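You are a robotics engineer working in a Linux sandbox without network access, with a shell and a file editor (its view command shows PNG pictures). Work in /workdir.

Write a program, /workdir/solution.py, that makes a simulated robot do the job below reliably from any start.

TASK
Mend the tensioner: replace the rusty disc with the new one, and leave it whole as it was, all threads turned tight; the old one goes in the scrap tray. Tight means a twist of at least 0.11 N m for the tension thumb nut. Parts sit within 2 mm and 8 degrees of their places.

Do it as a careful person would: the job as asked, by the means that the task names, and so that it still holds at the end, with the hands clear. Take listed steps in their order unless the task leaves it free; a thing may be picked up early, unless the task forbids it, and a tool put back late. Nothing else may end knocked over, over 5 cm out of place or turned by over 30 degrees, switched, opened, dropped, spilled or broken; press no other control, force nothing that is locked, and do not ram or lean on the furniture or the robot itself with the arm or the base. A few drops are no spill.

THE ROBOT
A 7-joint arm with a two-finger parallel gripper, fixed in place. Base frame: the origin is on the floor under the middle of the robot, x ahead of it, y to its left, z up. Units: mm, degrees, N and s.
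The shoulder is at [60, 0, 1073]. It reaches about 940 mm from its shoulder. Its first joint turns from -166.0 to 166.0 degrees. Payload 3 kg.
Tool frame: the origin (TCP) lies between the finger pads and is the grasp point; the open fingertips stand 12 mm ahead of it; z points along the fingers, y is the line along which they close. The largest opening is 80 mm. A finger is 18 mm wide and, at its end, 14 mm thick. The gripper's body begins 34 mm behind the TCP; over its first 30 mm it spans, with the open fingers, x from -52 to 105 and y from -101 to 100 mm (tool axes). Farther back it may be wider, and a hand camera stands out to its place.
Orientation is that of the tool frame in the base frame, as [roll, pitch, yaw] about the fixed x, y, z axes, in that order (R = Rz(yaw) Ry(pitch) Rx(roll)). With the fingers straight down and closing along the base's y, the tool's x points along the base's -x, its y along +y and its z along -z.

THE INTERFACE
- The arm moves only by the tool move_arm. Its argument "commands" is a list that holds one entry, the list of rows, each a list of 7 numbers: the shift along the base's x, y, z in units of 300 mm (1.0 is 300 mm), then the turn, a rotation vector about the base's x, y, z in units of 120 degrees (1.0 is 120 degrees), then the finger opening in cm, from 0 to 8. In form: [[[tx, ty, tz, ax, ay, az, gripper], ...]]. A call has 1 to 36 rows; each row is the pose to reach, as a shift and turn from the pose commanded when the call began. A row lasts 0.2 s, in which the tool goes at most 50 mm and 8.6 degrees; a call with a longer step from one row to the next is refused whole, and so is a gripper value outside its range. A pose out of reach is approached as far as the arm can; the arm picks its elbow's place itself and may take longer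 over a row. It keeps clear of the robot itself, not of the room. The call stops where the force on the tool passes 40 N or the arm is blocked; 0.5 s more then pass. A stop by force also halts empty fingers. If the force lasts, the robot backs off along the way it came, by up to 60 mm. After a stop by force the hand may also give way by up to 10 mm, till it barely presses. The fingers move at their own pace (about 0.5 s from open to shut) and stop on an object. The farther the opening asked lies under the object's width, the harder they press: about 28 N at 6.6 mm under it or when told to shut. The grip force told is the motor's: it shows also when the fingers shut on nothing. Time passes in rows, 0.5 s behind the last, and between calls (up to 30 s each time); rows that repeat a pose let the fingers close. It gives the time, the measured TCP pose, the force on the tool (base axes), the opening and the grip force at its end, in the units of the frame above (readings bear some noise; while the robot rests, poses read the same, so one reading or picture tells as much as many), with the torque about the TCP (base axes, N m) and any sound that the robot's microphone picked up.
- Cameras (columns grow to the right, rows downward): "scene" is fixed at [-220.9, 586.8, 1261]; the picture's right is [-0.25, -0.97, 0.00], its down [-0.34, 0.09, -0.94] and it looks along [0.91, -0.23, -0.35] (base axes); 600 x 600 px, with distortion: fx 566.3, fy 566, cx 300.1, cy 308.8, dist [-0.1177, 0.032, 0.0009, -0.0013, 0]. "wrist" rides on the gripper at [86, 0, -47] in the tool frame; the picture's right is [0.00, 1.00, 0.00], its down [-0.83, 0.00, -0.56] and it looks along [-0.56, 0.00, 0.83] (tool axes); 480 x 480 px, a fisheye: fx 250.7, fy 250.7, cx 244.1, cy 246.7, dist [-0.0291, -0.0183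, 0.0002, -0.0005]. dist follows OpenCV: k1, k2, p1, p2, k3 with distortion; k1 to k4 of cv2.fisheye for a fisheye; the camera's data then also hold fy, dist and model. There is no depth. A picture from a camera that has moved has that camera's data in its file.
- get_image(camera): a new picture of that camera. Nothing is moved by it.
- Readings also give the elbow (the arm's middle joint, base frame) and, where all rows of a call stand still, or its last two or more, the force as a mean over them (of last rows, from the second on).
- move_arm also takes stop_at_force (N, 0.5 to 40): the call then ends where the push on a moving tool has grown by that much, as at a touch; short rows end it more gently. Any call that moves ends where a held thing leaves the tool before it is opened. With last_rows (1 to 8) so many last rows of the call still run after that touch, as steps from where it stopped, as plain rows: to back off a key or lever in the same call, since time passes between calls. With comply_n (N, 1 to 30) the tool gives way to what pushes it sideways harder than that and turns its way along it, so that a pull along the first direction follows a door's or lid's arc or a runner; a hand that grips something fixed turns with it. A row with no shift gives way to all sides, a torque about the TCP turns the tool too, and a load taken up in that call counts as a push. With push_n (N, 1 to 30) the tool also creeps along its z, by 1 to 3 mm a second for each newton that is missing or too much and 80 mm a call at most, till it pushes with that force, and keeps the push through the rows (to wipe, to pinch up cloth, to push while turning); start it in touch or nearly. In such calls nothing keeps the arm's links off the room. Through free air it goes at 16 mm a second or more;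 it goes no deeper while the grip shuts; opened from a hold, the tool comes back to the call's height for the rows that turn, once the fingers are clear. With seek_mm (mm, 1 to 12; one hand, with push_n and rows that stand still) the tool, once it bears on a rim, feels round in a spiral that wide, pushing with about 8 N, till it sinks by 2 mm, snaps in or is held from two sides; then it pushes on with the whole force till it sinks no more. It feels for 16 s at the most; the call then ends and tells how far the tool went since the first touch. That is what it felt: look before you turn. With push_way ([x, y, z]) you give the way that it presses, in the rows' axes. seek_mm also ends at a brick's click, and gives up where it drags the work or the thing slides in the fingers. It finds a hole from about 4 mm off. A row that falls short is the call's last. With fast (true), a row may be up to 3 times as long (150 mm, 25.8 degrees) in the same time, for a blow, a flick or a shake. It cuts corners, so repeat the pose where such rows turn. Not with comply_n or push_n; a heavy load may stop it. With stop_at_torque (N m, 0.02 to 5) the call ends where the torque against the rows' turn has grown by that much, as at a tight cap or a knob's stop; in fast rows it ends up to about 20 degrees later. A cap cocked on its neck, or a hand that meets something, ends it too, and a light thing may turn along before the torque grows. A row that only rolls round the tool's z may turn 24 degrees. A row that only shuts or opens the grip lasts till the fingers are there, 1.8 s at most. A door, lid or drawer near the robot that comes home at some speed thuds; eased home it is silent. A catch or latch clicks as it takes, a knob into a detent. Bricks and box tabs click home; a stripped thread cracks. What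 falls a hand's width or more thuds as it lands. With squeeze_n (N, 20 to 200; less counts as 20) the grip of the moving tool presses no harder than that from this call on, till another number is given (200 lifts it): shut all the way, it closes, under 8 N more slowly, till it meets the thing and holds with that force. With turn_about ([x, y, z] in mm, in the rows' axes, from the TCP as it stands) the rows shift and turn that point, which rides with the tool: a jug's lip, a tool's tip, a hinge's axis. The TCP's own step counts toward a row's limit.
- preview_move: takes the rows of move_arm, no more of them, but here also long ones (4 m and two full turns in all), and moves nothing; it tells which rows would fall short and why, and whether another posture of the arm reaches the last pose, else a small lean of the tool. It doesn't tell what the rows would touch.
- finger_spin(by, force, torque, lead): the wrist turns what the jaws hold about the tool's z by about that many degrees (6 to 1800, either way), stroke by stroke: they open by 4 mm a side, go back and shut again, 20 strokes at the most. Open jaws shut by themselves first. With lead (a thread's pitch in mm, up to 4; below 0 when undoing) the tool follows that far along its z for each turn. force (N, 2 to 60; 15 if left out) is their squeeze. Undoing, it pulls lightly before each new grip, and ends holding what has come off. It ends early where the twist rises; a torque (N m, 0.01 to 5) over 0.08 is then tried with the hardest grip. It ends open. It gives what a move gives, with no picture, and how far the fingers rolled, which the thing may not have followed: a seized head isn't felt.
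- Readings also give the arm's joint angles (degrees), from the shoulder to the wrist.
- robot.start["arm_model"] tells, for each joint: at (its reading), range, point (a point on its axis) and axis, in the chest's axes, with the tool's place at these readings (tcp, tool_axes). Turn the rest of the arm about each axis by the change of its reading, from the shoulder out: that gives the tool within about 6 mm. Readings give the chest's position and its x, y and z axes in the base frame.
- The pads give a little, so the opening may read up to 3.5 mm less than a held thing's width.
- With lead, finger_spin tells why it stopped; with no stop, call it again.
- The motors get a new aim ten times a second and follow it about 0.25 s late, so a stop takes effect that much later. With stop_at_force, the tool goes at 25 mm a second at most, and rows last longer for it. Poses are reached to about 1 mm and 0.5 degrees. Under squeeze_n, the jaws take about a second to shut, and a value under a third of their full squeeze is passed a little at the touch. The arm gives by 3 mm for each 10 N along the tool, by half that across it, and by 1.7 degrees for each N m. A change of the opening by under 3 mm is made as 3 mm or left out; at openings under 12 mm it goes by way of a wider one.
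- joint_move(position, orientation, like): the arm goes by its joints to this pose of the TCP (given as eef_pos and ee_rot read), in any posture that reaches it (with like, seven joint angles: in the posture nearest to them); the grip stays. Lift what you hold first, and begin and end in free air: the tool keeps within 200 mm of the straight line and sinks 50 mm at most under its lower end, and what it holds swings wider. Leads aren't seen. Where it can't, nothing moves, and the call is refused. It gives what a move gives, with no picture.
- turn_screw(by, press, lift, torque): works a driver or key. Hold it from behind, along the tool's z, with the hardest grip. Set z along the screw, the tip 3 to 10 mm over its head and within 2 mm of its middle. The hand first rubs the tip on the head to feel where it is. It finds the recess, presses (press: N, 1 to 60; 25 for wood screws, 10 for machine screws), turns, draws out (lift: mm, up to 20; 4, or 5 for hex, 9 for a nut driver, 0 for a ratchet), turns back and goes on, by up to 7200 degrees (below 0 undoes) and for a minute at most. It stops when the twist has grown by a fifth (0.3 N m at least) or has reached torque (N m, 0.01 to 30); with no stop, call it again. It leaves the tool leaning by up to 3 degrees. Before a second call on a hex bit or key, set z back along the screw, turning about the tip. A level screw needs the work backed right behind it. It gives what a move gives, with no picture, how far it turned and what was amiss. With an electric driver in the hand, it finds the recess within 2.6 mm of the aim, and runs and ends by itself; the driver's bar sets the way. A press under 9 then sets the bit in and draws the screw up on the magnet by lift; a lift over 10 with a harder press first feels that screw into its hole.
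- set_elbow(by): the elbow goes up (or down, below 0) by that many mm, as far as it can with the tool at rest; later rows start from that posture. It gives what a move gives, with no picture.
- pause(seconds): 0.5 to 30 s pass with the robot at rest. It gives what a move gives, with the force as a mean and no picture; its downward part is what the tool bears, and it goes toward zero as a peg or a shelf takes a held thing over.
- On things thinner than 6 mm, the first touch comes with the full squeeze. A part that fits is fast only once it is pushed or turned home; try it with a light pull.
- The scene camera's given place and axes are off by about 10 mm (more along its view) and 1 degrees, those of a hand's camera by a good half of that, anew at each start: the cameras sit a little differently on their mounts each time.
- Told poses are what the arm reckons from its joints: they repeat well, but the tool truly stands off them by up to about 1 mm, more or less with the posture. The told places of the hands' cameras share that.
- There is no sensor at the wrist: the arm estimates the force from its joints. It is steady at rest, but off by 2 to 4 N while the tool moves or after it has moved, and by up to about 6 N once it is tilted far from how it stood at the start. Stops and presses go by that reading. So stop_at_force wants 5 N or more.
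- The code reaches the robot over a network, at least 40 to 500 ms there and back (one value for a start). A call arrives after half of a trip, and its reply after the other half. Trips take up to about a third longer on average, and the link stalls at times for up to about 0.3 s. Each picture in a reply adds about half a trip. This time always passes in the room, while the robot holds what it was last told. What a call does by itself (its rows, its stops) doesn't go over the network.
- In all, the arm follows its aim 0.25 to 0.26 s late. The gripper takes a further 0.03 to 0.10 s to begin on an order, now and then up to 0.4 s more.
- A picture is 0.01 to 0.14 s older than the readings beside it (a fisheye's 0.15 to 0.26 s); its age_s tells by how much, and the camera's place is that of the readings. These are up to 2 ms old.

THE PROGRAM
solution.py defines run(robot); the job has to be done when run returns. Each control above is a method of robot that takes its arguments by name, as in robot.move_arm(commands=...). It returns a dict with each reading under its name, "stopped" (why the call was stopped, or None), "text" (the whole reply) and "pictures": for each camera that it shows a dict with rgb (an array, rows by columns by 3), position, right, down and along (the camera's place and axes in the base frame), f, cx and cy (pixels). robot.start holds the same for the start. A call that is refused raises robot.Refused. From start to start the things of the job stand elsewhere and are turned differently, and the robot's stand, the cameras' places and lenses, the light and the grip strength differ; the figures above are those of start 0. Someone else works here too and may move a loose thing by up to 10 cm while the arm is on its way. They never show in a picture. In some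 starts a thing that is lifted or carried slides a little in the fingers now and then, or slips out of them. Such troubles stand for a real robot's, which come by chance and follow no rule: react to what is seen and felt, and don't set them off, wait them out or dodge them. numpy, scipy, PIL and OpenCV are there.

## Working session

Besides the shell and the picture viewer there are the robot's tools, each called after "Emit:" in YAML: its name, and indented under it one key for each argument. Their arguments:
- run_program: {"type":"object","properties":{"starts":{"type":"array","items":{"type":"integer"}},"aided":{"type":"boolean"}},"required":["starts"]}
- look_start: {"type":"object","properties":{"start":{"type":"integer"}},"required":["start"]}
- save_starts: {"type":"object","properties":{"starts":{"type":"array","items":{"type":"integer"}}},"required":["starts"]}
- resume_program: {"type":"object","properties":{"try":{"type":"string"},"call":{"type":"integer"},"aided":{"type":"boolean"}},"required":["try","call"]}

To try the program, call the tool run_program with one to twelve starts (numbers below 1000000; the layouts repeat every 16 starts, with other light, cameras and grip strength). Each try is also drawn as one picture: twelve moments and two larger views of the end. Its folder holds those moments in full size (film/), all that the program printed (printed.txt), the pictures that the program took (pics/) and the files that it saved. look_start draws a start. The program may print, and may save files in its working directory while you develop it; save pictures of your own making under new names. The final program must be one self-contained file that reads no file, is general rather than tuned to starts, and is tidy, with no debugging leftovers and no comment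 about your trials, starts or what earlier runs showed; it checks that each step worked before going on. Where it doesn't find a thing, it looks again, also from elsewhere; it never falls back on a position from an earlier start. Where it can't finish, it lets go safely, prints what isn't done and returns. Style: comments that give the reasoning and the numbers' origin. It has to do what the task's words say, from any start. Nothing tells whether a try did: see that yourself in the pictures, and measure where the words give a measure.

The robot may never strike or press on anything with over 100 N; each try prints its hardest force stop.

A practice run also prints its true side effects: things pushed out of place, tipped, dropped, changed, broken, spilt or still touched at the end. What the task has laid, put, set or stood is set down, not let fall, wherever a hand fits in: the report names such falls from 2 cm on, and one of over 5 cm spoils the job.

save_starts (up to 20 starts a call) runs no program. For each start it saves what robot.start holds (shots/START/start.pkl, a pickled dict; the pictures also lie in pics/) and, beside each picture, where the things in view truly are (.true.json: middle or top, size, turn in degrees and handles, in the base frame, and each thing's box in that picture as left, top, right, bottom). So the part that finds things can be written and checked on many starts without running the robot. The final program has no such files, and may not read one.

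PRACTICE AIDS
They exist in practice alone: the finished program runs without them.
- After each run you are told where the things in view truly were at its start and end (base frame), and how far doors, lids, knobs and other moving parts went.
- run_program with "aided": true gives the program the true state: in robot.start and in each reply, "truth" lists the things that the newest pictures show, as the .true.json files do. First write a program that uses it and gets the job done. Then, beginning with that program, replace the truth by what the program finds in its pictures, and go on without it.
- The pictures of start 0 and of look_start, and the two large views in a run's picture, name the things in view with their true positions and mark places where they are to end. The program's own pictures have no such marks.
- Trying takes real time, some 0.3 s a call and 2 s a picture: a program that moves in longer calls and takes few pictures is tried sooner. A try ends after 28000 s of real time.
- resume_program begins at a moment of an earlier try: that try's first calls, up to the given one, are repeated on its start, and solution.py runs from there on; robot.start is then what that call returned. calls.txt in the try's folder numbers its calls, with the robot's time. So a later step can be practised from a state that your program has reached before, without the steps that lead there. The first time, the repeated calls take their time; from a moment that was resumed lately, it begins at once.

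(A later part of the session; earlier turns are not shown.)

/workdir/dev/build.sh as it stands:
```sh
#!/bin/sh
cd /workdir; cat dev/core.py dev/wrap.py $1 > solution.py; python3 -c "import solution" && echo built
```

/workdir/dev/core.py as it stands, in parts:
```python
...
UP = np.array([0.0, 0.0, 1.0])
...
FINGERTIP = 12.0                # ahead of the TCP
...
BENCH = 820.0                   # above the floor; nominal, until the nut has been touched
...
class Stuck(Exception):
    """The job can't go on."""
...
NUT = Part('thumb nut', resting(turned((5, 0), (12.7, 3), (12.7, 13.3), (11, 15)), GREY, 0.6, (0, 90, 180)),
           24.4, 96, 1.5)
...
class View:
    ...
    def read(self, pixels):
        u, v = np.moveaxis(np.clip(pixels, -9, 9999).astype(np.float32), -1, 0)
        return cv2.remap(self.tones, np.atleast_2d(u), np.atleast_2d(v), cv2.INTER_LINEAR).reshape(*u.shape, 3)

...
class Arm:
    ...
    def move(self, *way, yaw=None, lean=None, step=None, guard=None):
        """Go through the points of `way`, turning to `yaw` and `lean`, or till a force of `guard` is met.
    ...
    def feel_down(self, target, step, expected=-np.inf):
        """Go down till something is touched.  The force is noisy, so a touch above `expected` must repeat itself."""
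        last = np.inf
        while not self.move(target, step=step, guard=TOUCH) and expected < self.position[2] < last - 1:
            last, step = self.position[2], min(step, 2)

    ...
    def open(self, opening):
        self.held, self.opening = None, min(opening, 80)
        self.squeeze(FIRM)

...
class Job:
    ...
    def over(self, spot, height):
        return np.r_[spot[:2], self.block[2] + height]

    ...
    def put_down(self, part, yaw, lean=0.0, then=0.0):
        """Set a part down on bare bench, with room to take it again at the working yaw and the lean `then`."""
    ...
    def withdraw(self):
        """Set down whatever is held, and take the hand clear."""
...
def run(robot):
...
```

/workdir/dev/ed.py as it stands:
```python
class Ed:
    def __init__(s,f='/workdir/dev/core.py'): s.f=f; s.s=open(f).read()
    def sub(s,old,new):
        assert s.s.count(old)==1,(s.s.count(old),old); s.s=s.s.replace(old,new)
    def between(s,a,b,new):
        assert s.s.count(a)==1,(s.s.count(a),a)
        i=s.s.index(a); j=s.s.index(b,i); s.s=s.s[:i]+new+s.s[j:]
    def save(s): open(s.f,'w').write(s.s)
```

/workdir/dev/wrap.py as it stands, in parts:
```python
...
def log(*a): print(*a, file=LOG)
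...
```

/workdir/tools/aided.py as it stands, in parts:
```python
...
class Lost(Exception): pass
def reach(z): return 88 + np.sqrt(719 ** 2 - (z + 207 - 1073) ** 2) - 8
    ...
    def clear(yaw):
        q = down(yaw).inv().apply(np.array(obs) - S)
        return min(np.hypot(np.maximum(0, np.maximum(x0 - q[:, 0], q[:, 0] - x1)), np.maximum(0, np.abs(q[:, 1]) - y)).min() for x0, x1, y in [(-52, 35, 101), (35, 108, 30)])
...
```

```bash
cd /workdir; export OMP_NUM_THREADS=1; python - <<'E'
import sys; sys.path.insert(0,'dev')
from ed import Ed
e=Ed()
e.sub('''TOUCH = 7.0                     # N; the force estimate wanders by up to 5 N
''','''TOUCH = 7.0                     # N; the force estimate wanders by up to 5 N
CREEP = 1.5                     # mm a row onto hard things; a stop takes effect more than a row late
''')
e.sub("last, step = self.position[2], min(step, 2)","last, step = self.position[2], CREEP")
e.sub("NUT_TOP + FINGERTIP - 14), 1.5)","NUT_TOP + FINGERTIP - 14), CREEP)")
e.sub("self.arm.feel_down(lowest, 2, expected=highest)","self.arm.feel_down(lowest, CREEP, expected=highest)")
e.sub("(FINGERTIP - 3) * UP, 1.5)","(FINGERTIP - 3) * UP, CREEP)")
e.sub("self.arm.feel_down(rest - 5 * UP, 2, expected","self.arm.feel_down(rest - 5 * UP, CREEP, expected")
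e.between("class Stuck(Exception):","# ---------------------------------------------------------------- shapes",'''class Stuck(Exception):
    """The job can't go on as planned."""


class Slipped(Stuck):
    """The part has left the jaws."""


class Cramped(Stuck):
    """The part lies too close to something to be recognised or gripped."""


class Blocked(Stuck):
    """The arm has met something on its way, or the end of its reach."""


''')
e.sub('''            self.held = None
            raise Slipped
''','''            part, self.held = self.held, None
            raise Slipped(f'the {part.name} has slipped out of the fingers')
''')
e.sub('''                    self.arm.open(NUT.width + 15)
                    raise Slipped
''','''                    self.arm.open(NUT.width + 15)
                    raise Slipped('the thumb nut has come off, but not stayed in the fingers')
''')
e.sub('''            except Slipped:
                print(f'The {part.name} slipped out of the fingers.')
''','''            except Slipped as slip:
                print(f'Looking again: {slip}.')
''')
e.between("    def withdraw(self):","def run(robot):",'''    def withdraw(self):
        """Set down whatever is held, and take the hand clear."""
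        with suppress(Stuck):
            if self.arm.held:
                self.put_down(self.arm.held, self.yaw)
        if self.arm.held:           # there is no good place for it, so it goes straight down till it bears
            self.arm.held = None
            self.arm.feel_down(self.over(self.arm.aim, FINGERTIP), CREEP)
        self.arm.open(self.arm.width + 6)
        self.arm.move(np.r_[self.arm.aim[:2], max(self.arm.aim[2], BENCH + 220)], lean=0)


''')
e.sub("from dataclasses import dataclass\n","from contextlib import suppress\nfrom dataclasses import dataclass\n")
e.sub('''    except (Stuck, robot.Refused) as trouble:
''','''    except Exception as trouble:    # whatever it is, the hand must still let go and withdraw
''')
e.save()
E
sed -n '/^class Job/,/    # -- planning/p' dev/core.py | head -5; grep -n "Cramped\|Slipped" dev/core.py
```

```text
class Job:
    def __init__(self, robot):
        self.robot = robot
        self.arm = Arm(robot)
        self.wood, self.mount = WOOD_TONE, np.zeros(6)
72:class Slipped(Stuck):
76:class Cramped(Stuck):
477:            raise Slipped(f'the {part.name} has slipped out of the fingers')
884:            except Slipped as slip:
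890:            except Cramped:
943:                    raise Cramped
956:            raise Cramped
1135:                    raise Slipped('the thumb nut has come off, but not stayed in the fingers')
```

```bash
cd /workdir; export OMP_NUM_THREADS=1; awk 'length>120{print FILENAME": "FNR}' dev/core.py; python -c "
import sys; sys.path.insert(0,'dev'); import core"; cp dev/core.py dev/core_045.py; sh dev/build.sh dev/x_drop.py
```

```text
built
```

Emit:
run_program:
  starts: [72,73,74,75,76,77,78,79,80,81,82,83]
  aided: true

```text
start 72: the program ran to its end; ended at 953 s after 380 calls; force stops 0; side effects: none; picture: runs/045_start72/film.png
truly, at the start (base frame, mm): disc middle [391.0, 705.0, 842.0], turned -45.0 degrees; disc middle [506.0, 647.0, 889.0], turned -45.0 degrees; release washer middle [506.0, 647.0, 895.0], turned -45.0 degrees; beehive spring middle [506.0, 647.0, 907.0], turned -45.0 degrees; tension thumb nut middle [506.0, 647.0, 923.0], turned -45.0 degrees; rusty disc middle [506.0, 647.0, 884.0], turned -45.0 degrees; scrap tray top [566.0, 525.0, 824.0], turned -47.0 degrees; scrap tray middle [566.0, 525.0, 832.0], turned -47.0 degrees; tensioner block middle [506.0, 647.0, 874.0], turned -45.0 degrees
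truly, at the end (base frame, mm): disc middle [506.0, 646.0, 884.0], turned -45.0 degrees; disc middle [506.0, 647.0, 889.0], turned -46.0 degrees; release washer middle [506.0, 647.0, 895.0], turned -45.0 degrees; beehive spring middle [506.0, 647.0, 907.0], turned -46.0 degrees; tension thumb nut middle [505.0, 647.0, 923.0], turned -69.0 degrees; rusty disc middle [567.0, 525.0, 826.0], turned -46.0 degrees; scrap tray top [567.0, 526.0, 824.0], turned -47.0 degrees; tensioner block middle [505.0, 647.0, 874.0], turned -45.0 degrees; scrap tray middle [567.0, 526.0, 832.0], turned -47.0 degrees; pegboard middle [371.0, 767.0, 833.0], turned -45.0 degrees; belt pack middle [742.0, 700.0, 875.0], turned -39.0 degrees; belt pack middle [742.0, 700.0, 853.0], turned -42.0 degrees; belt pack middle [742.0, 700.0, 831.0], turned -45.0 degrees; polythene tube middle [318.0, 955.0, 820.0], its own corners [[194.0, 937.0, 820.0], [301.0, 831.0, 820.0], [442.0, 972.0, 820.0], [336.0, 1078.0, 820.0]], 100% lying open; belt pack middle [870.0, 573.0, 831.0], turned -49.0 degrees
Looking again: the spring has slipped out of the fingers.
Looking again: the spring has slipped out of the fingers.
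Looking again: the good disc has slipped out of the fingers.
Looking again: the good disc has slipped out of the fingers.
Looking again: the good disc has slipped out of the fingers.
Done: the new disc is in, the nut is tight and the rusty disc lies in the tray.

start 73: the program ran to its end; ended at 1403 s after 658 calls; force stops 0; side effects: tension disc rusty was dropped, not set down; picture: runs/045_start73/film.png
truly, at the start (base frame, mm): disc middle [391.0, 493.0, 842.0], turned -45.0 degrees; disc middle [506.0, 435.0, 889.0], turned -45.0 degrees; release washer middle [506.0, 435.0, 895.0], turned -45.0 degrees; beehive spring middle [506.0, 435.0, 907.0], turned -45.0 degrees; tension thumb nut middle [506.0, 435.0, 923.0], turned -45.0 degrees; rusty disc middle [506.0, 435.0, 884.0], turned -45.0 degrees; scrap tray top [528.0, 256.0, 824.0], turned -33.0 degrees; tensioner leaflet middle [812.0, 75.0, 953.0], turned -45.0 degrees; scrap tray middle [528.0, 256.0, 832.0], turned -33.0 degrees
truly, at the end (base frame, mm): 
Looking again: the spring has slipped out of the fingers.
Looking again: the good disc has slipped out of the fingers.
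Looking again: the good disc has slipped out of the fingers.
Looking again: the good disc has slipped out of the fingers.
Looking again: the rusty disc has slipped out of the fingers.
Looking again: the rusty disc has slipped out of the fingers.
Looking again: the rusty disc has slipped out of the fingers.
Looking again: the rusty disc has slipped out of the fingers.
Looking again: the rusty disc has slipped out of the fingers.
Looking again: the rusty disc has slipped out of the fingers.
Looking again: the good disc has slipped out of the fingers.
Looking again: the good disc has slipped out of the fingers.
Done: the new disc is in, the nut is tight and the rusty disc lies in the tray.

start 74: the program ran to its end; ended at 1597 s after 818 calls; force stops 0; side effects: none; picture: runs/045_start74/film.png
truly, at the start (base frame, mm): disc middle [462.0, 493.0, 842.0], turned -45.0 degrees; disc middle [576.0, 435.0, 889.0], turned -45.0 degrees; release washer middle [576.0, 435.0, 895.0], turned -45.0 degrees; beehive spring middle [576.0, 435.0, 907.0], turned -45.0 degrees; tension thumb nut middle [576.0, 435.0, 923.0], turned -45.0 degrees; rusty disc middle [576.0, 435.0, 884.0], turned -45.0 degrees; scrap tray top [494.0, 363.0, 824.0], turned -132.0 degrees; scrap tray middle [494.0, 363.0, 832.0], turned -132.0 degrees; tensioner block middle [576.0, 435.0, 874.0], turned -45.0 degrees; pegboard middle [442.0, 555.0, 833.0], turned -45.0 degrees; tensioner leaflet middle [795.0, 147.0, 953.0], turned -43.0 degrees
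truly, at the end (base frame, mm): disc middle [462.0, 493.0, 842.0], turned -45.0 degrees; disc middle [576.0, 434.0, 889.0], turned -41.0 degrees; release washer middle [576.0, 434.0, 895.0], turned -41.0 degrees; beehive spring middle [579.0, 679.0, 828.0], turned 23.0 degrees; tension thumb nut middle [407.0, 421.0, 827.0], turned 170.0 degrees; rusty disc middle [576.0, 434.0, 884.0], turned -41.0 degrees; scrap tray top [494.0, 363.0, 824.0], turned -132.0 degrees; tensioner block middle [575.0, 434.0, 874.0], turned -42.0 degrees; scrap tray middle [494.0, 363.0, 832.0], turned -132.0 degrees; pegboard middle [442.0, 555.0, 833.0], turned -45.0 degrees; belt pack middle [813.0, 488.0, 875.0], turned -39.0 degrees; belt pack middle [813.0, 488.0, 853.0], turned -42.0 degrees; belt pack middle [813.0, 488.0, 831.0], turned -45.0 degrees; tensioner leaflet middle [795.0, 147.0, 953.0], turned -43.0 degrees; polythene tube middle [389.0, 742.0, 820.0], its own corners [[265.0, 725.0, 820.0], [371.0, 619.0, 820.0], [513.0, 760.0, 820.0], [407.0, 866.0, 820.0]], 100% lying open; belt pack middle [940.0, 361.0, 831.0], turned -49.0 degrees
Looking again: the thumb nut has slipped out of the fingers.
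Looking again: the spring has slipped out of the fingers.
Stopped: the spring can't be found, or won't go where it should.  Not done: take off the spring; take off the washer; take off the good disc; lay the rusty disc in the scrap tray; fit the new disc; fit the good disc; fit the washer; fit the spring; screw the thumb nut on tight.

start 75: the program ran to its end; ended at 2111 s after 1143 calls; force stops 0; side effects: none; picture: runs/045_start75/film.png
truly, at the start (base frame, mm): disc middle [356.0, 670.0, 842.0], turned -45.0 degrees; disc middle [470.0, 612.0, 889.0], turned -45.0 degrees; release washer middle [470.0, 612.0, 895.0], turned -45.0 degrees; beehive spring middle [470.0, 612.0, 907.0], turned -45.0 degrees; tension thumb nut middle [470.0, 612.0, 923.0], turned -45.0 degrees; rusty disc middle [470.0, 612.0, 884.0], turned -45.0 degrees; scrap tray top [555.0, 500.0, 824.0], turned -25.0 degrees; tensioner leaflet middle [779.0, 256.0, 953.0], turned -44.0 degrees; scrap tray middle [555.0, 500.0, 832.0], turned -25.0 degrees
truly, at the end (base frame, mm): disc middle [470.0, 612.0, 884.0], turned -54.0 degrees; disc middle [470.0, 612.0, 889.0], turned -51.0 degrees; release washer middle [471.0, 612.0, 895.0], turned -54.0 degrees; beehive spring middle [447.0, 517.0, 828.0], turned -48.0 degrees; tension thumb nut middle [326.0, 561.0, 827.0], turned 120.0 degrees; rusty disc middle [556.0, 499.0, 826.0], turned -159.0 degrees; scrap tray top [559.0, 501.0, 824.0], turned -24.0 degrees; tensioner block middle [470.0, 612.0, 874.0], turned -45.0 degrees; scrap tray middle [559.0, 501.0, 832.0], turned -24.0 degrees; pegboard middle [336.0, 732.0, 833.0], turned -45.0 degrees; belt pack middle [707.0, 665.0, 875.0],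 turned -39.0 degrees; belt pack middle [707.0, 665.0, 853.0], turned -42.0 degrees; belt pack middle [707.0, 665.0, 831.0], turned -45.0 degrees; belt pack middle [834.0, 537.0, 831.0], turned -49.0 degrees; tensioner leaflet middle [779.0, 256.0, 953.0], turned -44.0 degrees
Looking again: the thumb nut has slipped out of the fingers.
Looking again: the rusty disc has slipped out of the fingers.
Looking again: the rusty disc has slipped out of the fingers.
Looking again: the spring has slipped out of the fingers.
Looking again: the spring has slipped out of the fingers.
Looking again: the spring has slipped out of the fingers.
Stopped: the spring can't be found, or won't go where it should.  Not done: fit the spring; screw the thumb nut on tight.

start 76: the program ran to its end; ended at 1455 s after 618 calls; force stops 0; side effects: none; picture: runs/045_start76/film.png
truly, at the start (base frame, mm): disc middle [462.0, 634.0, 842.0], turned -45.0 degrees; disc middle [576.0, 576.0, 889.0], turned -45.0 degrees; release washer middle [576.0, 576.0, 895.0], turned -45.0 degrees; beehive spring middle [576.0, 576.0, 907.0], turned -45.0 degrees; tension thumb nut middle [576.0, 576.0, 923.0], turned -45.0 degrees; rusty disc middle [576.0, 576.0, 884.0], turned -45.0 degrees; scrap tray top [637.0, 429.0, 824.0], turned -35.0 degrees; tensioner block middle [576.0, 576.0, 874.0], turned -45.0 degrees; scrap tray middle [637.0, 429.0, 832.0], turned -35.0 degrees; pegboard middle [442.0, 696.0, 833.0], turned -45.0 degrees
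truly, at the end (base frame, mm): disc middle [576.0, 576.0, 884.0], turned -8.0 degrees; disc middle [576.0, 576.0, 889.0], turned -47.0 degrees; release washer middle [576.0, 576.0, 895.0], turned -47.0 degrees; beehive spring middle [576.0, 576.0, 907.0], turned -49.0 degrees; tension thumb nut middle [576.0, 576.0, 923.0], turned -67.0 degrees; rusty disc middle [638.0, 430.0, 826.0], turned -45.0 degrees; scrap tray top [637.0, 429.0, 824.0], turned -35.0 degrees; tensioner block middle [576.0, 576.0, 874.0], turned -45.0 degrees; scrap tray middle [637.0, 429.0, 832.0], turned -35.0 degrees; pegboard middle [443.0, 698.0, 833.0], turned -45.0 degrees; belt pack middle [813.0, 629.0, 875.0], turned -39.0 degrees; belt pack middle [813.0, 629.0, 853.0], turned -42.0 degrees; belt pack middle [813.0, 629.0, 831.0], turned -45.0 degrees; polythene tube middle [389.0, 884.0, 820.0], its own corners [[265.0, 866.0, 820.0], [371.0, 760.0, 820.0], [513.0, 902.0, 820.0], [407.0, 1008.0, 820.0]], 100% lying open; belt pack middle [940.0, 502.0, 831.0], turned -49.0 degrees
Looking again: the good disc has slipped out of the fingers.
Looking again: the new disc has slipped out of the fingers.
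Looking again: the new disc has slipped out of the fingers.
Looking again: the new disc has slipped out of the fingers.
Looking again: the new disc has slipped out of the fingers.
Done: the new disc is in, the nut is tight and the rusty disc lies in the tray.

start 77: the program ran to its end; ended at 886 s after 336 calls; force stops 0; side effects: none; picture: runs/045_start77/film.png
truly, at the start (base frame, mm): disc middle [391.0, 705.0, 842.0], turned -45.0 degrees; disc middle [506.0, 647.0, 889.0], turned -45.0 degrees; release washer middle [506.0, 647.0, 895.0], turned -45.0 degrees; beehive spring middle [506.0, 647.0, 907.0], turned -45.0 degrees; tension thumb nut middle [506.0, 647.0, 923.0], turned -45.0 degrees; rusty disc middle [506.0, 647.0, 884.0], turned -45.0 degrees; scrap tray top [599.0, 473.0, 824.0], turned -50.0 degrees
truly, at the end (base frame, mm): 
Done: the new disc is in, the nut is tight and the rusty disc lies in the tray.

start 78: the program ran to its end; ended at 1005 s after 395 calls; force stops 0; side effects: none; picture: runs/045_start78/film.png
truly, at the start (base frame, mm): disc middle [497.0, 528.0, 842.0], turned -45.0 degrees; disc middle [612.0, 470.0, 889.0], turned -45.0 degrees; release washer middle [612.0, 470.0, 895.0], turned -45.0 degrees; beehive spring middle [612.0, 470.0, 907.0], turned -45.0 degrees; tension thumb nut middle [612.0, 470.0, 923.0], turned -45.0 degrees; rusty disc middle [612.0, 470.0, 884.0], turned -45.0 degrees; scrap tray top [740.0, 379.0, 824.0], turned -45.0 degrees; pegboard middle [477.0, 590.0, 833.0], turned -45.0 degrees; tensioner block middle [612.0, 470.0, 874.0], turned -45.0 degrees
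truly, at the end (base frame, mm): disc middle [611.0, 469.0, 884.0], turned -45.0 degrees; disc middle [612.0, 470.0, 889.0], turned -42.0 degrees; release washer middle [612.0, 470.0, 895.0], turned -45.0 degrees; beehive spring middle [612.0, 469.0, 907.0], turned -45.0 degrees; tension thumb nut middle [611.0, 470.0, 923.0], turned -65.0 degrees; rusty disc middle [731.0, 389.0, 826.0], turned 0.0 degrees; scrap tray top [740.0, 379.0, 824.0], turned -45.0 degrees; tensioner block middle [611.0, 470.0, 874.0], turned -45.0 degrees; scrap tray middle [740.0, 379.0, 832.0], turned -45.0 degrees; pegboard middle [477.0, 590.0, 833.0], turned -45.0 degrees; belt pack middle [849.0, 523.0, 875.0], turned -39.0 degrees; belt pack middle [849.0, 523.0, 853.0], turned -42.0 degrees; belt pack middle [849.0, 523.0, 831.0], turned -45.0 degrees; polythene tube middle [424.0, 778.0, 820.0], its own corners [[301.0, 760.0, 820.0], [407.0, 654.0, 820.0], [548.0, 795.0, 820.0], [442.0, 902.0, 820.0]], 100% lying open; belt pack middle [976.0, 396.0, 831.0], turned -49.0 degrees
Looking again: the good disc has slipped out of the fingers.
Looking again: the good disc has slipped out of the fingers.
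Looking again: the rusty disc has slipped out of the fingers.
Looking again: the thumb nut has slipped out of the fingers.
Done: the new disc is in, the nut is tight and the rusty disc lies in the tray.

start 79: the program ran to its end; ended at 1389 s after 648 calls; force stops 0; side effects: tension knob on the floor; picture: runs/045_start79/film.png
truly, at the start (base frame, mm): disc middle [426.0, 599.0, 842.0], turned -45.0 degrees; disc middle [541.0, 541.0, 889.0], turned -45.0 degrees; release washer middle [541.0, 541.0, 895.0], turned -45.0 degrees; beehive spring middle [541.0, 541.0, 907.0], turned -45.0 degrees; tension thumb nut middle [541.0, 541.0, 923.0], turned -45.0 degrees; rusty disc middle [541.0, 541.0, 884.0], turned -45.0 degrees; scrap tray top [569.0, 376.0, 824.0], turned -29.0 degrees
truly, at the end (base frame, mm): disc middle [426.0, 599.0, 842.0], turned -45.0 degrees; disc middle [541.0, 541.0, 889.0], turned -45.0 degrees; release washer middle [541.0, 541.0, 895.0], turned -45.0 degrees; beehive spring middle [541.0, 540.0, 907.0], turned -45.0 degrees; tension thumb nut middle [-391.0, 451.0, 12.0], turned -65.0 degrees; rusty disc middle [541.0, 541.0, 884.0], turned -45.0 degrees; scrap tray top [569.0, 376.0, 824.0], turned -29.0 degrees; tensioner block middle [541.0, 541.0, 874.0], turned -45.0 degrees; scrap tray middle [569.0, 376.0, 832.0], turned -29.0 degrees; pegboard middle [407.0, 661.0, 833.0], turned -45.0 degrees; belt pack middle [778.0, 594.0, 875.0], turned -39.0 degrees; belt pack middle [778.0, 594.0, 853.0], turned -42.0 degrees; belt pack middle [778.0, 594.0, 831.0], turned -45.0 degrees; polythene tube middle [354.0, 849.0, 820.0], its own corners [[230.0, 831.0, 820.0], [336.0, 725.0, 820.0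], [477.0, 866.0, 820.0], [371.0, 972.0, 820.0]], 100% lying open; belt pack middle [905.0, 467.0, 831.0], turned -49.0 degrees
Looking again: the thumb nut has slipped out of the fingers.
Stopped: the thumb nut can't be found, or won't go where it should.  Not done: take off the thumb nut; take off the spring; take off the washer; take off the good disc; lay the rusty disc in the scrap tray; fit the new disc; fit the good disc; fit the washer; fit the spring; screw the thumb nut on tight.

start 80: the program ran to its end; ended at 1147 s after 416 calls; force stops 0; side effects: none; picture: runs/045_start80/film.png
truly, at the start (base frame, mm): disc middle [426.0, 670.0, 842.0], turned -45.0 degrees; disc middle [541.0, 612.0, 889.0], turned -45.0 degrees; release washer middle [541.0, 612.0, 895.0], turned -45.0 degrees; beehive spring middle [541.0, 612.0, 907.0], turned -45.0 degrees; tension thumb nut middle [541.0, 612.0, 923.0], turned -45.0 degrees; rusty disc middle [541.0, 612.0, 884.0], turned -45.0 degrees; scrap tray top [581.0, 445.0, 824.0], turned -65.0 degrees
truly, at the end (base frame, mm): disc middle [540.0, 611.0, 884.0], turned -45.0 degrees; disc middle [541.0, 612.0, 889.0], turned -46.0 degrees; release washer middle [541.0, 612.0, 895.0], turned 154.0 degrees; beehive spring middle [541.0, 612.0, 907.0], turned -47.0 degrees; tension thumb nut middle [541.0, 611.0, 923.0], turned -64.0 degrees; rusty disc middle [581.0, 447.0, 826.0], turned -45.0 degrees; scrap tray top [581.0, 446.0, 824.0], turned -65.0 degrees; tensioner block middle [541.0, 611.0, 874.0], turned -45.0 degrees; scrap tray middle [581.0, 446.0, 832.0], turned -65.0 degrees; pegboard middle [407.0, 732.0, 833.0], turned -45.0 degrees; belt pack middle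 [778.0, 665.0, 875.0], turned -39.0 degrees; belt pack middle [778.0, 665.0, 853.0], turned -42.0 degrees; belt pack middle [778.0, 665.0, 831.0], turned -45.0 degrees; polythene tube middle [354.0, 919.0, 820.0], its own corners [[230.0, 902.0, 820.0], [336.0, 795.0, 820.0], [477.0, 937.0, 820.0], [371.0, 1043.0, 820.0]], 100% lying open; belt pack middle [905.0, 537.0, 831.0], turned -49.0 degrees
Looking again: the washer has slipped out of the fingers.
Looking again: the washer has slipped out of the fingers.
Looking again: the washer has slipped out of the fingers.
Done: the new disc is in, the nut is tight and the rusty disc lies in the tray.

start 81: the program ran to its end; ended at 940 s after 367 calls; force stops 0; side effects: none; picture: runs/045_start81/film.png
truly, at the start (base frame, mm): disc middle [532.0, 564.0, 842.0], turned -45.0 degrees; disc middle [647.0, 506.0, 889.0], turned -45.0 degrees; release washer middle [647.0, 506.0, 895.0], turned -45.0 degrees; beehive spring middle [647.0, 506.0, 907.0], turned -45.0 degrees; tension thumb nut middle [647.0, 506.0, 923.0], turned -45.0 degrees; rusty disc middle [647.0, 506.0, 884.0], turned -45.0 degrees; scrap tray top [716.0, 359.0, 824.0], turned -50.0 degrees
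truly, at the end (base frame, mm): disc middle [647.0, 505.0, 884.0], turned -45.0 degrees; disc middle [647.0, 505.0, 889.0], turned -42.0 degrees; release washer middle [647.0, 505.0, 895.0], turned -150.0 degrees; beehive spring middle [647.0, 506.0, 907.0], turned -46.0 degrees; tension thumb nut middle [647.0, 506.0, 923.0], turned -61.0 degrees; rusty disc middle [716.0, 360.0, 826.0], turned -45.0 degrees; scrap tray top [716.0, 358.0, 824.0], turned -50.0 degrees; tensioner block middle [647.0, 506.0, 874.0], turned -45.0 degrees; scrap tray middle [716.0, 358.0, 832.0], turned -50.0 degrees; pegboard middle [513.0, 626.0, 833.0], turned -45.0 degrees; belt pack middle [884.0, 559.0, 875.0], turned -39.0 degrees; belt pack middle [884.0, 559.0, 853.0], turned -42.0 degrees; belt pack middle [884.0, 559.0, 831.0], turned -45.0 degrees; polythene tube middle [460.0, 813.0, 820.0], its own corners [[336.0, 795.0, 820.0], [442.0, 689.0, 820.0], [583.0, 831.0, 820.0], [477.0, 937.0, 820.0]], 100% lying open; belt pack middle [1011.0, 431.0, 831.0], turned -49.0 degrees
Looking again: the washer has slipped out of the fingers.
Done: the new disc is in, the nut is tight and the rusty disc lies in the tray.

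start 82: the program ran to its end; ended at 991 s after 391 calls; force stops 1, the hardest at 40 N; side effects: none; picture: runs/045_start82/film.png
truly, at the start (base frame, mm): disc middle [320.0, 564.0, 842.0], turned -45.0 degrees; disc middle [435.0, 506.0, 889.0], turned -45.0 degrees; release washer middle [435.0, 506.0, 895.0], turned -45.0 degrees; beehive spring middle [435.0, 506.0, 907.0], turned -45.0 degrees; tension thumb nut middle [435.0, 506.0, 923.0], turned -45.0 degrees; rusty disc middle [435.0, 506.0, 884.0], turned -45.0 degrees; scrap tray top [510.0, 372.0, 824.0], turned -54.0 degrees; pegboard middle [301.0, 626.0, 833.0], turned -45.0 degrees
truly, at the end (base frame, mm): disc middle [435.0, 505.0, 884.0], turned -46.0 degrees; disc middle [435.0, 505.0, 889.0], turned -46.0 degrees; release washer middle [435.0, 505.0, 895.0], turned -90.0 degrees; beehive spring middle [435.0, 505.0, 907.0], turned -45.0 degrees; tension thumb nut middle [435.0, 505.0, 923.0], turned -66.0 degrees; rusty disc middle [511.0, 372.0, 826.0], turned -45.0 degrees; scrap tray top [510.0, 374.0, 824.0], turned -54.0 degrees; tensioner block middle [435.0, 505.0, 874.0], turned -45.0 degrees; scrap tray middle [510.0, 374.0, 832.0], turned -54.0 degrees; pegboard middle [301.0, 626.0, 833.0], turned -45.0 degrees; belt pack middle [672.0, 559.0, 875.0], turned -39.0 degrees; belt pack middle [672.0, 559.0, 853.0], turned -42.0 degrees; belt pack middle [672.0, 559.0, 831.0], turned -45.0 degrees; polythene tube middle [247.0, 813.0, 820.0], its own corners [[124.0, 795.0, 820.0], [230.0, 689.0, 820.0], [371.0, 831.0, 820.0], [265.0, 937.0, 820.0]], 100% lying open; belt pack middle [799.0, 431.0, 831.0], turned -49.0 degrees
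Looking again: the washer has slipped out of the fingers.
Done: the new disc is in, the nut is tight and the rusty disc lies in the tray.

start 83: the program ran to its end; ended at 1010 s after 416 calls; force stops 0; side effects: none; picture: runs/045_start83/film.png
truly, at the start (base frame, mm): disc middle [426.0, 528.0, 842.0], turned -45.0 degrees; disc middle [541.0, 470.0, 889.0], turned -45.0 degrees; release washer middle [541.0, 470.0, 895.0], turned -45.0 degrees; beehive spring middle [541.0, 470.0, 907.0], turned -45.0 degrees; tension thumb nut middle [541.0, 470.0, 923.0], turned -45.0 degrees; rusty disc middle [541.0, 470.0, 884.0], turned -45.0 degrees; scrap tray top [689.0, 361.0, 824.0], turned -41.0 degrees; tensioner leaflet middle [837.0, 94.0, 953.0], turned -48.0 degrees
truly, at the end (base frame, mm): 
Looking again: the thumb nut has slipped out of the fingers.
Looking again: the washer has slipped out of the fingers.
Looking again: the washer has slipped out of the fingers.
Looking again: the rusty disc has slipped out of the fingers.
Looking again: the rusty disc has slipped out of the fingers.
Done: the new disc is in, the nut is tight and the rusty disc lies in the tray.
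```

```bash
cd /workdir; cat tools/steps.sh; L=runs/045_start73/log.txt; grep -n "DROP rusty\|T rusty\|> .* rusty\|< locate" $L | sed -n '/rusty/,$p' | cut -c1-110 | grep -v "inspect\|> locate" | head -60
```

```text
#!/bin/sh
grep -E "^>|^  < (viewing|inspect|close_on|grasp)|^      (T (inhand|spring|nut|disc|new|washer|rusty|block)|TEXT|DROP)|^    G |Error|Stuck|40 N" $1/log.txt | grep -v -E "^> (locate|hover|set_down|survey|bring)" | sed -E 's/ +/ /g; s/\[13[45]\.[0-9] 1[45].*//' | cut -c1-${2:-90}
6:      T rusty [506. 435. 884.] yaw -45.0 tilt 180
106:  < locate [391.1 493.7 840.4] tilt 0 head 0 match 1.00
158:  < locate [441.  371.2 820.4] tilt 0 head 0 match 0.97
217:  < locate [384.5 399.4 820.4] tilt 0 head 0 match 0.86
255:  < locate [518.9 548.9 820.4] tilt 0 head 0 match 1.00
340:  < locate [590.5 336.9 820.4] tilt 0 head 0 match 1.00
358:> bring rusty disc . 224.79
359:> take_off rusty disc 224.79
373:      T rusty [506. 435. 884.] yaw -45.0 tilt 180
374:> take_off rusty disc 224.79
388:> lay_in_tray rusty disc
392:      T rusty [532. 329. 822.] yaw -110.0 tilt 180
394:> pick_up rusty disc
418:  < locate [532.7 330.4 820.4] tilt 0 head 0 match 0.69
419:> grasp rusty disc [134.8 149.8 164.8 179.8 194.8 209.8 224.8 239.8 254.8 269.8 284.8 299.8 314.8 329.8 34
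421:      T rusty [563. 382. 822.] yaw -102.0 tilt 180
428:> pick_up rusty disc
452:  < locate [560.5 382.5 820.4] tilt 180 head 0 match 0.97
453:> grasp rusty disc [134.8 149.8 164.8 179.8 194.8 209.8 224.8 239.8 254.8 269.8 284.8 299.8 314.8 329.8 34
465:> lay_in_tray rusty disc
470:      DROP rusty disc near [  20.9 -161.3  140. ]
473:      T rusty [526. 281. 826.] yaw 173.0 tilt 180
475:> pick_up rusty disc
499:  < locate [526.2 281.3 824.4] tilt 0 head 0 match 1.00
500:> grasp rusty disc [134.8 149.8 164.8 179.8 194.8 209.8 224.8 239.8 254.8 269.8 284.8 299.8 314.8 329.8 34
509:> lay_in_tray rusty disc
516:> set_down rusty disc [528.7 256.3 824.4]
517:      DROP rusty disc near [  23.2 -179.2  120.9]
520:      T rusty [527. 260. 826.] yaw 157.0 tilt 180
522:> pick_up rusty disc
537:  < locate [526.6 260.9 824.4] tilt 0 head 0 match 1.00
538:> grasp rusty disc [134.8 149.8 164.8 179.8 194.8 209.8 224.8 239.8 254.8 269.8 284.8 299.8 314.8 329.8 34
547:> lay_in_tray rusty disc
549:      DROP rusty disc near [  2.3 -19.3 140. ]
551:      T rusty [506. 410. 857.] yaw 171.0 tilt 144
553:> take_off rusty disc 224.79
573:> pick_up rusty disc
636:> drag rusty disc
642:      T rusty [507. 405. 855.] yaw 171.0 tilt 151
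645:      T rusty [509. 396. 848.] yaw 168.0 tilt 180
657:> pick_up rusty disc
671:  < locate [507.4 394.7 844.9] tilt 180 head 0 match 1.00
672:> grasp rusty disc [134.8 149.8 164.8 179.8 194.8 209.8 224.8 239.8 254.8 269.8 284.8 299.8 314.8 329.8 34
684:> lay_in_tray rusty disc
686:      DROP rusty disc near [  1.8 -40.  140. ]
690:> pick_up rusty disc
714:  < locate [511.7 394.9 844.9] tilt 180 head 0 match 0.94
715:> grasp rusty disc [134.8 149.8 164.8 179.8 194.8 209.8 224.8 239.8 254.8 269.8 284.8 299.8 314.8 329.8 34
721:      T rusty [512. 396. 848.] yaw 170.0 tilt 180
728:> lay_in_tray rusty disc
735:> set_down rusty disc [528.3 255.7 824.4]
764:  < locate [528.1 256.8 824.4] tilt 0 head 0 match 1.00
781:  < locate [390.9 493.7 840.4] tilt 0 head 0 match 1.00
822:  < locate [590.3 336.9 820.4] tilt 0 head 0 match 1.00
845:  < locate [590.2 336.9 820.4] tilt 0 head 0 match 1.00
868:  < locate [590.  336.9 820.4] tilt 0 head 0 match 1.00
909:  < locate [519.  549.1 820.4] tilt 0 head 0 match 1.00
952:  < locate [384.5 399.2 820.4] tilt 0 head 0 match 0.89
994:  < locate [441.  371.2 820.4] tilt 0 head 0 match 0.99
```

```bash
cd /workdir; for s in 74 75; do echo == $s; L=runs/045_start$s/log.txt; n=$(grep -n "DROP spring" $L | tail -1 | cut -d: -f1); sed -n "$n,\$p" $L | grep "DROP\|T spring\|^> \| G \|< locate\|< grasp" | grep -v "hover\|> locate\|survey" | cut -c1-100 | head -38; done; echo == 79;  L=runs/045_start79/log.txt; n=$(grep -n "DROP\|left the tool" $L | head -1 | cut -d: -f1); sed -n "$((n-2)),+8p" $L | cut -c1-170
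```

```text
== 74
== 75
      DROP spring near [-11.6 -16.2 140. ]
      T spring [455. 582. 854.] yaw -110.0 tilt 101
> leave_on_post spring
> pick_up spring
> inspect spring [460.6 589.1 827.5]
    G [456.3 587.  844. ] tilt 102 head 274 match 0.83 both 0.82 z 846.0
    G [456.3 587.  844. ] tilt 102 head 275 match 0.86 both 0.82 z 846.1
  < locate [456.3 587.  844. ] tilt 102 head 274 match 0.83
> stand_up spring [456.3 587.  844. ] tilt 102 head 274 match 0.83
> grasp spring (270.62)
  < grasp False
> pick_up spring
> inspect spring [456.3 587.  844. ]
    G [455.9 586.9 844. ] tilt 102 head 277 match 0.83 both 0.74 z 846.2
    G [455.9 586.9 844. ] tilt 102 head 277 match 0.83 both 0.72 z 846.3
  < locate [455.9 586.9 844. ] tilt 102 head 277 match 0.83
> stand_up spring [455.9 586.9 844. ] tilt 102 head 277 match 0.83
> grasp spring (270.62)
> drag spring
      T spring [462. 573. 857.] yaw -61.0 tilt 150
      T spring [402. 549. 828.] yaw -109.0 tilt 101
> pick_up spring
> inspect spring [468.4 565.2 844. ]
> inspect spring [403.1 547.3 827.5]
    G [404.  549.5 819.5] tilt 102 head 171 match 0.76 both 0.72 z 819.3
    G [404.  549.6 819.5] tilt 102 head 171 match 0.78 both 0.74 z 819.3
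  < locate [404.  549.6 819.5] tilt 102 head 171 match 0.78
> stand_up spring [404.  549.6 819.5] tilt 102 head 171 match 0.78
> grasp spring (165.62 345.62)
  < grasp True
> put_down spring 225.62
> set_down spring [448.6 520.1 819.5]
      T spring [447. 517. 828.] yaw -48.0 tilt 101
> withdraw
== 79
    #63 t=296.4 move_a 16  p=[541.4, 540.4, 960.1] r=[-179.8, 0.0, -32.5] ez=1265 w=24.4 F=[0.6, -0.6, 0.6] Tz=0.04  
    #64 t=300.3 move_a 15  p=[541.2, 540.9, 959.9] r=[179.9, -0.1, -134.5] ez=1272 w=24.4 F=[-0.2, -0.6, -1.2] Tz=-0.01  
      DROP thumb nut near [-25.6 -25.7 140. ]
    #65 t=301.8 move_a 3  p=[502.7, 502.2, 959.9] r=[179.9, -0.1, -134.6] ez=1315 w=31.5 F=[1.7, -1.5, -2.2] Tz=0.05  
      T nut [205. 409. 463.] yaw 26.0 tilt 154
      TEXT heard: thud
      T nut [-367.  403.   14.] yaw 124.0 tilt 96
    #67 t=305.1 move_a 3  p=[503.0, 502.3, 959.8] r=[179.9, -0.2, -134.6] ez=1314 w=17.4 F=[1.8, -0.7, -2.0] Tz=0.05  
      T nut [-391.  451.   12.] yaw -65.0 tilt 90sed: -e expression #1, char 1: unknown command: ','
```

```bash
cd /workdir; L=runs/045_start74/log.txt; n=$(grep -n "T spring" $L | sed -n 2p | cut -d: -f1); sed -n "$((n-4)),\$p" $L | grep "DROP\|T spring\|^> \| G \|< locate\|< grasp\|left the" | grep -v "hover\|> locate\|survey" | cut -c1-130 | head -30; echo == 75;  L=runs/045_start75/log.txt; n=$(grep -n "DROP spring" $L | head -1 | cut -d: -f1); sed -n "$n,\$p" $L | grep "DROP\|T spring\|> drag\|> pick_up\|< locate\|< grasp\|> put_down" | cut -c1-80 | head -56; echo == 73; L=runs/045_start73/log.txt; sed -n 734,745p $L | cut -c1-170; echo == 82; grep -B4 "passed its limit" runs/045_start82/log.txt | cut -c1-170
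```

```text
> put_down spring 225.18
    #95 t=327.5 move_a 11  p=[591.3, 547.8, 949.5] r=[-179.9, 0.0, -134.6] ez=1223 w=10.8 F=[-1.8, 0.0, 0.3] Tz=0.05  stopped in r
      T spring [542. 624. 836.] yaw 99.0 tilt 165
> pick_up spring
      T spring [579. 679. 828.] yaw 23.0 tilt 101
> inspect spring [591.3 547.8 820.3]
> inspect spring [578.2 677.5 828.3]
> inspect spring [578.4 680.1 828.3]
> inspect spring [580.6 676.9 828.3]
> inspect spring [578.5 678.  828.3]
> inspect spring [593.5 918.4 828.3]
> inspect spring [572.3 679.5 828.3]
> inspect spring [859.2 576.5 828.3]
> take_off spring None
> pick_up spring
> inspect spring [576.2 676.5 828.3]
> inspect spring [581.  675.7 828.3]
> inspect spring [579.7 676.9 828.3]
> inspect spring [573.1 677.9 828.3]
> take_off spring None
> pick_up spring
> inspect spring [578.6 675.4 828.3]
> inspect spring [576.1 676.7 828.3]
> inspect spring [579.5 677.7 828.3]
> take_off spring None
> pick_up spring
> inspect spring [578.5 675.4 828.3]
> inspect spring [751.4 474.1 828.3]
> inspect spring [576.5 677.1 828.3]
> inspect spring [580.7 676.  828.3]
== 75
      DROP spring near [-12.9 -12.7 140. ]
      T spring [445. 601. 854.] yaw 13.0 tilt 101
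> pick_up spring
> drag spring
> pick_up spring
> drag spring
> pick_up spring
> drag spring
> pick_up spring
> drag spring
> pick_up spring
> drag spring
      T spring [440. 604. 857.] yaw 98.0 tilt 127
      T spring [448. 554. 828.] yaw -3.0 tilt 101
> pick_up spring
> drag spring
      T spring [437. 545. 828.] yaw -12.0 tilt 101
> pick_up spring
  < locate [437.  548.4 819.5] tilt 102 head 268 match 0.75
  < grasp False
> pick_up spring
  < locate [436.8 548.5 819.5] tilt 102 head 269 match 0.85
> drag spring
      T spring [423. 544. 828.] yaw -157.0 tilt 101
> pick_up spring
  < locate [422.5 547.4 819.5] tilt 102 head 283 match 0.78
      DROP spring near [-47.3 -64.3  27.7]
      T spring [424. 544. 828.] yaw -155.0 tilt 101
> pick_up spring
  < locate [423.3 546.7 819.5] tilt 102 head 285 match 0.79
  < grasp True
> put_down spring 225.62
      DROP spring near [-11.6 -16.2 140. ]
      T spring [455. 582. 854.] yaw -110.0 tilt 101
> pick_up spring
  < locate [456.3 587.  844. ] tilt 102 head 274 match 0.83
  < grasp False
> pick_up spring
  < locate [455.9 586.9 844. ] tilt 102 head 277 match 0.83
> drag spring
      T spring [462. 573. 857.] yaw -61.0 tilt 150
      T spring [402. 549. 828.] yaw -109.0 tilt 101
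> pick_up spring
  < locate [404.  549.6 819.5] tilt 102 head 171 match 0.78
  < grasp True
> put_down spring 225.62
      T spring [447. 517. 828.] yaw -48.0 tilt 101
== 73
  < fit ([527.1 256.7 820.4 148.5] [0. 0. 0. 0. 0. 0.] 0.82)
> set_down rusty disc [528.3 255.7 824.4]
    #462 t=947.9 move_a 6  p=[528.0, 256.1, 866.0] r=[179.9, 0.3, -135.0] ez=1352 w=30.7 F=[0.3, 0.3, 1.4] Tz=-0.13  
    #463 t=949.5 move_a 5 {'stop_at_force': 7.0} p=[528.1, 255.9, 847.8] r=[179.9, 0.3, -135.0] ez=1344 w=30.7 F=[0.0, 1.2, 0.7] Tz=-0.13  
    #464 t=952.4 move_a 10 {'stop_at_force': 7.0} p=[528.1, 256.0, 836.7] r=[-179.8, -0.1, -135.0] ez=1339 w=30.7 F=[0.0, 1.8, 0.9] Tz=-0.06  stopped in row 10: the force
    #465 t=953.8 move_a 3 {'squeeze_n': 60.0} p=[528.1, 256.0, 836.7] r=[-179.8, -0.1, -135.0] ez=1339 w=36.6 F=[0.3, 2.2, 0.6] Tz=-0.05  
    #466 t=955.6 move_a 6  p=[528.3, 255.6, 886.8] r=[179.9, 0.3, -135.0] ez=1359 w=36.6 F=[0.4, -0.2, -0.9] Tz=-0.25  
  < set_down True
    #467 t=958.5 move_a 11  p=[505.6, 434.2, 960.5] r=[-180.0, 0.1, -135.1] ez=1342 w=36.6 F=[0.2, -0.1, -0.8] Tz=-0.26  
> survey
    #468 t=960.5 move_a 7  p=[505.4, 434.6, 1155.5] r=[179.9, 0.2, -135.1] ez=1367 w=36.6 F=[0.4, 1.6, -1.5] Tz=-0.12  
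    #469 t=961.7 move_a 3  p=[462.9, 392.1, 1154.6] r=[-180.0, 0.2, -135.1] ez=1389 w=36.6 F=[0.1, 0.7, -0.6] Tz=-0.2  
== 82
> set_down good disc [406.2 349.8 820.4]
    #195 t=507.0 move_a 4  p=[405.7, 349.9, 861.0] r=[-180.0, -0.1, -135.3] ez=1364 w=29.6 F=[1.0, 1.9, 0.2] Tz=-0.03  
    #196 t=508.7 move_a 5 {'stop_at_force': 7.0} p=[406.2, 350.0, 841.6] r=[-180.0, -0.1, -135.3] ez=1356 w=29.6 F=[0.5, 1.3, -0.1] Tz=-0.05  
      DROP good disc near [ -29.  -155.6    9.1]
    #197 t=511.4 move_a 10  p=[405.8, 350.0, 832.2] r=[-180.0, 0.0, -135.3] ez=1352 w=39.5 F=[0.5, 1.0, 0.6] Tz=0.13  stopped in row 10: the force on the tool passed its 
```

```bash
cd /workdir; python - <<'E'
import re,glob,numpy as np
# natural slips in all logged runs: where the hand was, and where the part came to rest
for d in sorted(glob.glob('runs/0*_start*')):
    try: L=open(d+'/log.txt').read().split('\n')
    except: continue
    n=int(d.split('/')[1][:3])
    if n not in (17,18,19,31,39,43,45): continue
    blk=None; cur=None
    for i,l in enumerate(L):
        m=re.search(r'< refit \[ *([\d.]+) +([\d.]+)',l)
        if m and blk is None: blk=np.array([float(m[1]),float(m[2])])
        m=re.match(r'> (take_off|pick_up) (\w+ ?\w*)',l)
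        if m: cur=m[2]
        if 'left the tool' in l and not any('DROP' in x for x in L[max(i-3,0):i]):
            p=np.array(re.search(r'p=\[([^\]]*)\]',l)[1].split(','),float)
            ctx=[x for x in L[:i] if x.startswith('> ')][-1][2:14]
            uv=lambda q:np.round([(q[0]-blk[0]-q[1]+blk[1])/1.414,(q[0]-blk[0]+q[1]-blk[1])/1.414])
            t=[x.strip() for x in L[i:i+25] if re.match(r'\s+T (spring|nut|washer|disc|new|rusty)',x)]
            e=''
            if t:
                q=np.array(re.search(r'\[([^\]]*)\]',t[-1])[1].split(),float); e=f'{uv(q)} z{q[2]-820:.0f} tilt {t[-1].split()[-1]}'
            print(d[5:],cur[:10],'|',ctx,uv(p),round(p[2]-820),'->',e)
E
```

```text
017_start19 new disc | hover_over_p [-20.  -6.] 140 -> 
018_start25 spring Non | set_down spr [ -59. -111.] 41 -> [-77. -37.] z12 tilt 163
018_start28 washer Non | hover_over_p [ 0. -0.] 123 -> [ 0. -1.] z75 tilt 0
018_start30 thumb nut | set_aside th [ -0. -90.] 135 -> [ -4. -82.] z7 tilt 180
019_start37 washer | hover_over_p [-0. -0.] 110 -> 
019_start37 thumb nut | hover_over_p [  1. -92.] 83 -> 
019_start38 good disc | set_aside go [ 34. -90.] 140 -> 
019_start39 thumb nut | set_aside th [  0. -90.] 126 -> 
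019_start39 good disc | hover_over_p [0. 0.] 139 -> 
019_start41 good disc | set_aside go [ 14. -53.] 140 -> 
031_start25 washer | set_aside wa [-70.  90.] 141 -> [-69.  95.] z3 tilt 0
031_start26 spring Non | set_aside sp [-71.  90.] 90 -> [-44.  69.] z8 tilt 101
031_start30 washer Non | hover_over_p [-0.  0.] 141 -> [ -61. -112.] z3 tilt 0
039_start48 washer Non | put_down was [ 21. -75.] 140 -> [  7. -60.] z3 tilt 0
039_start48 washer | set_down was [  41. -139.] 40 -> [  42. -140.] z3 tilt 0
039_start55 washer | hover_over_p [-23. -39.] 139 -> [-36. -60.] z3 tilt 0
039_start55 thumb nut | survey [ -2. -93.] 330 -> 
039_start58 washer | hover_over_p [0. 0.] 140 -> [ -10. -112.] z6 tilt 180
043_start66 good disc | hover_over_p [-71.  91.] 93 -> 
043_start68 washer | hover_over_p [-42. -77.] 140 -> 
045_start73 good disc | hover_over_p [-0.  1.] 117 -> [1. 1.] z69 tilt 0
045_start73 rusty disc | hover_over_p [-0. -0.] 113 -> [ 94. -56.] z2 tilt 180
045_start73 rusty disc | lay_in_tray  [ 61. -47.] 140 -> [ 94. -56.] z2 tilt 180
045_start74 spring Non | put_down spr [-70.  90.] 130 -> [-172.  174.] z8 tilt 101
```

```bash
cd /workdir; L=runs/045_start75/log.txt; n=$(grep -n "DROP spring" $L | head -1 | cut -d: -f1); sed -n "$n,\$p" $L | grep -A8 "> drag\|> inspect" | grep "> drag\|> inspect\|push_n\|stopped in\| G \|viewing" | cut -c1-120 | sed 's/r=\[[^]]*, \(-\?[0-9.]*\)\] ez.*w=/yaw \1 w=/' | head -48
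```

```text
> inspect spring [447.4 602.7 827.5]
  < viewing_yaw 195.62
> inspect spring [683.7 561.6 827.5]
  < viewing_yaw 225.62
> inspect spring [441.6 608.2 827.5]
  < viewing_yaw 180.62
> inspect spring [445.2 599.2 827.5]
  < viewing_yaw 210.62
> inspect spring [663.2 656.6 827.5]
  < viewing_yaw 225.62
> inspect spring [668.8 563.2 827.5]
  < viewing_yaw 225.62
> drag spring
    #470 t=956.5 move_a 15 {'stop_at_force': 7.0} p=[443.9, 602.3, 902.8] yaw -134.1 w=0.0 F=[-0.4, 
    #471 t=958.1 move_a 12 {'stop_at_force': 7.0} p=[443.9, 602.3, 902.7] yaw -134.1 w=0.0 F=[0.3, -
    #472 t=959.6 move_a 30 {'stop_at_force': 7.0} p=[443.8, 602.3, 902.7] yaw -134.2 w=0.0 F=[-0.5,
    #473 t=961.0 move_a 30 {'stop_at_force': 7.0} p=[443.8, 602.3, 902.7] yaw -134.2 w=0.0 F=[-0.8,
> inspect spring [423.5 607.6 844. ]
  < viewing_yaw 225.62
> inspect spring [644.5 649.7 827.5]
  < viewing_yaw 225.62
> inspect spring [445.2 608.3 827.5]
  < viewing_yaw 195.62
> inspect spring [446.6 600.6 827.5]
  < viewing_yaw 210.62
> inspect spring [655.8 647.2 827.5]
  < viewing_yaw 315.62
> inspect spring [678.  571.8 827.5]
  < viewing_yaw 225.62
> drag spring
    #562 t=1110.7 move_a 19 {'stop_at_force': 7.0} p=[441.5, 610.0, 876.9] yaw 30.7 w=0.0 F=[-1.2, 
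    #563 t=1112.2 move_a 13 {'stop_at_force': 7.0} p=[441.4, 609.9, 876.9] yaw 30.7 w=0.0 F=[-0.9, 
    #564 t=1115.4 move_a 13 {'push_n': 5} p=[417.8, 616.4, 869.2] yaw 30.7 w=0.0 F=[0.0, -1.1, 0.1]
> inspect spring [421.4 615.4 844. ]
  < viewing_yaw 135.62
> inspect spring [675.1 555.8 827.5]
  < viewing_yaw 240.62
> inspect spring [687.5 558.1 827.5]
  < viewing_yaw 240.62
> inspect spring [446.8 608.3 827.5]
  < viewing_yaw 195.62
> inspect spring [448.8 599.8 827.5]
  < viewing_yaw 210.62
> inspect spring [669.2 562.8 827.5]
  < viewing_yaw 240.62
> drag spring
    #654 t=1271.8 move_a 15 {'stop_at_force': 7.0} p=[442.2, 612.0, 895.3] yaw -29.4 w=0.0 F=[-1.7,
    #656 t=1276.7 move_a 19 {'stop_at_force': 7.0} p=[441.0, 611.8, 876.5] yaw -29.4 w=0.0 F=[-2.0,
```

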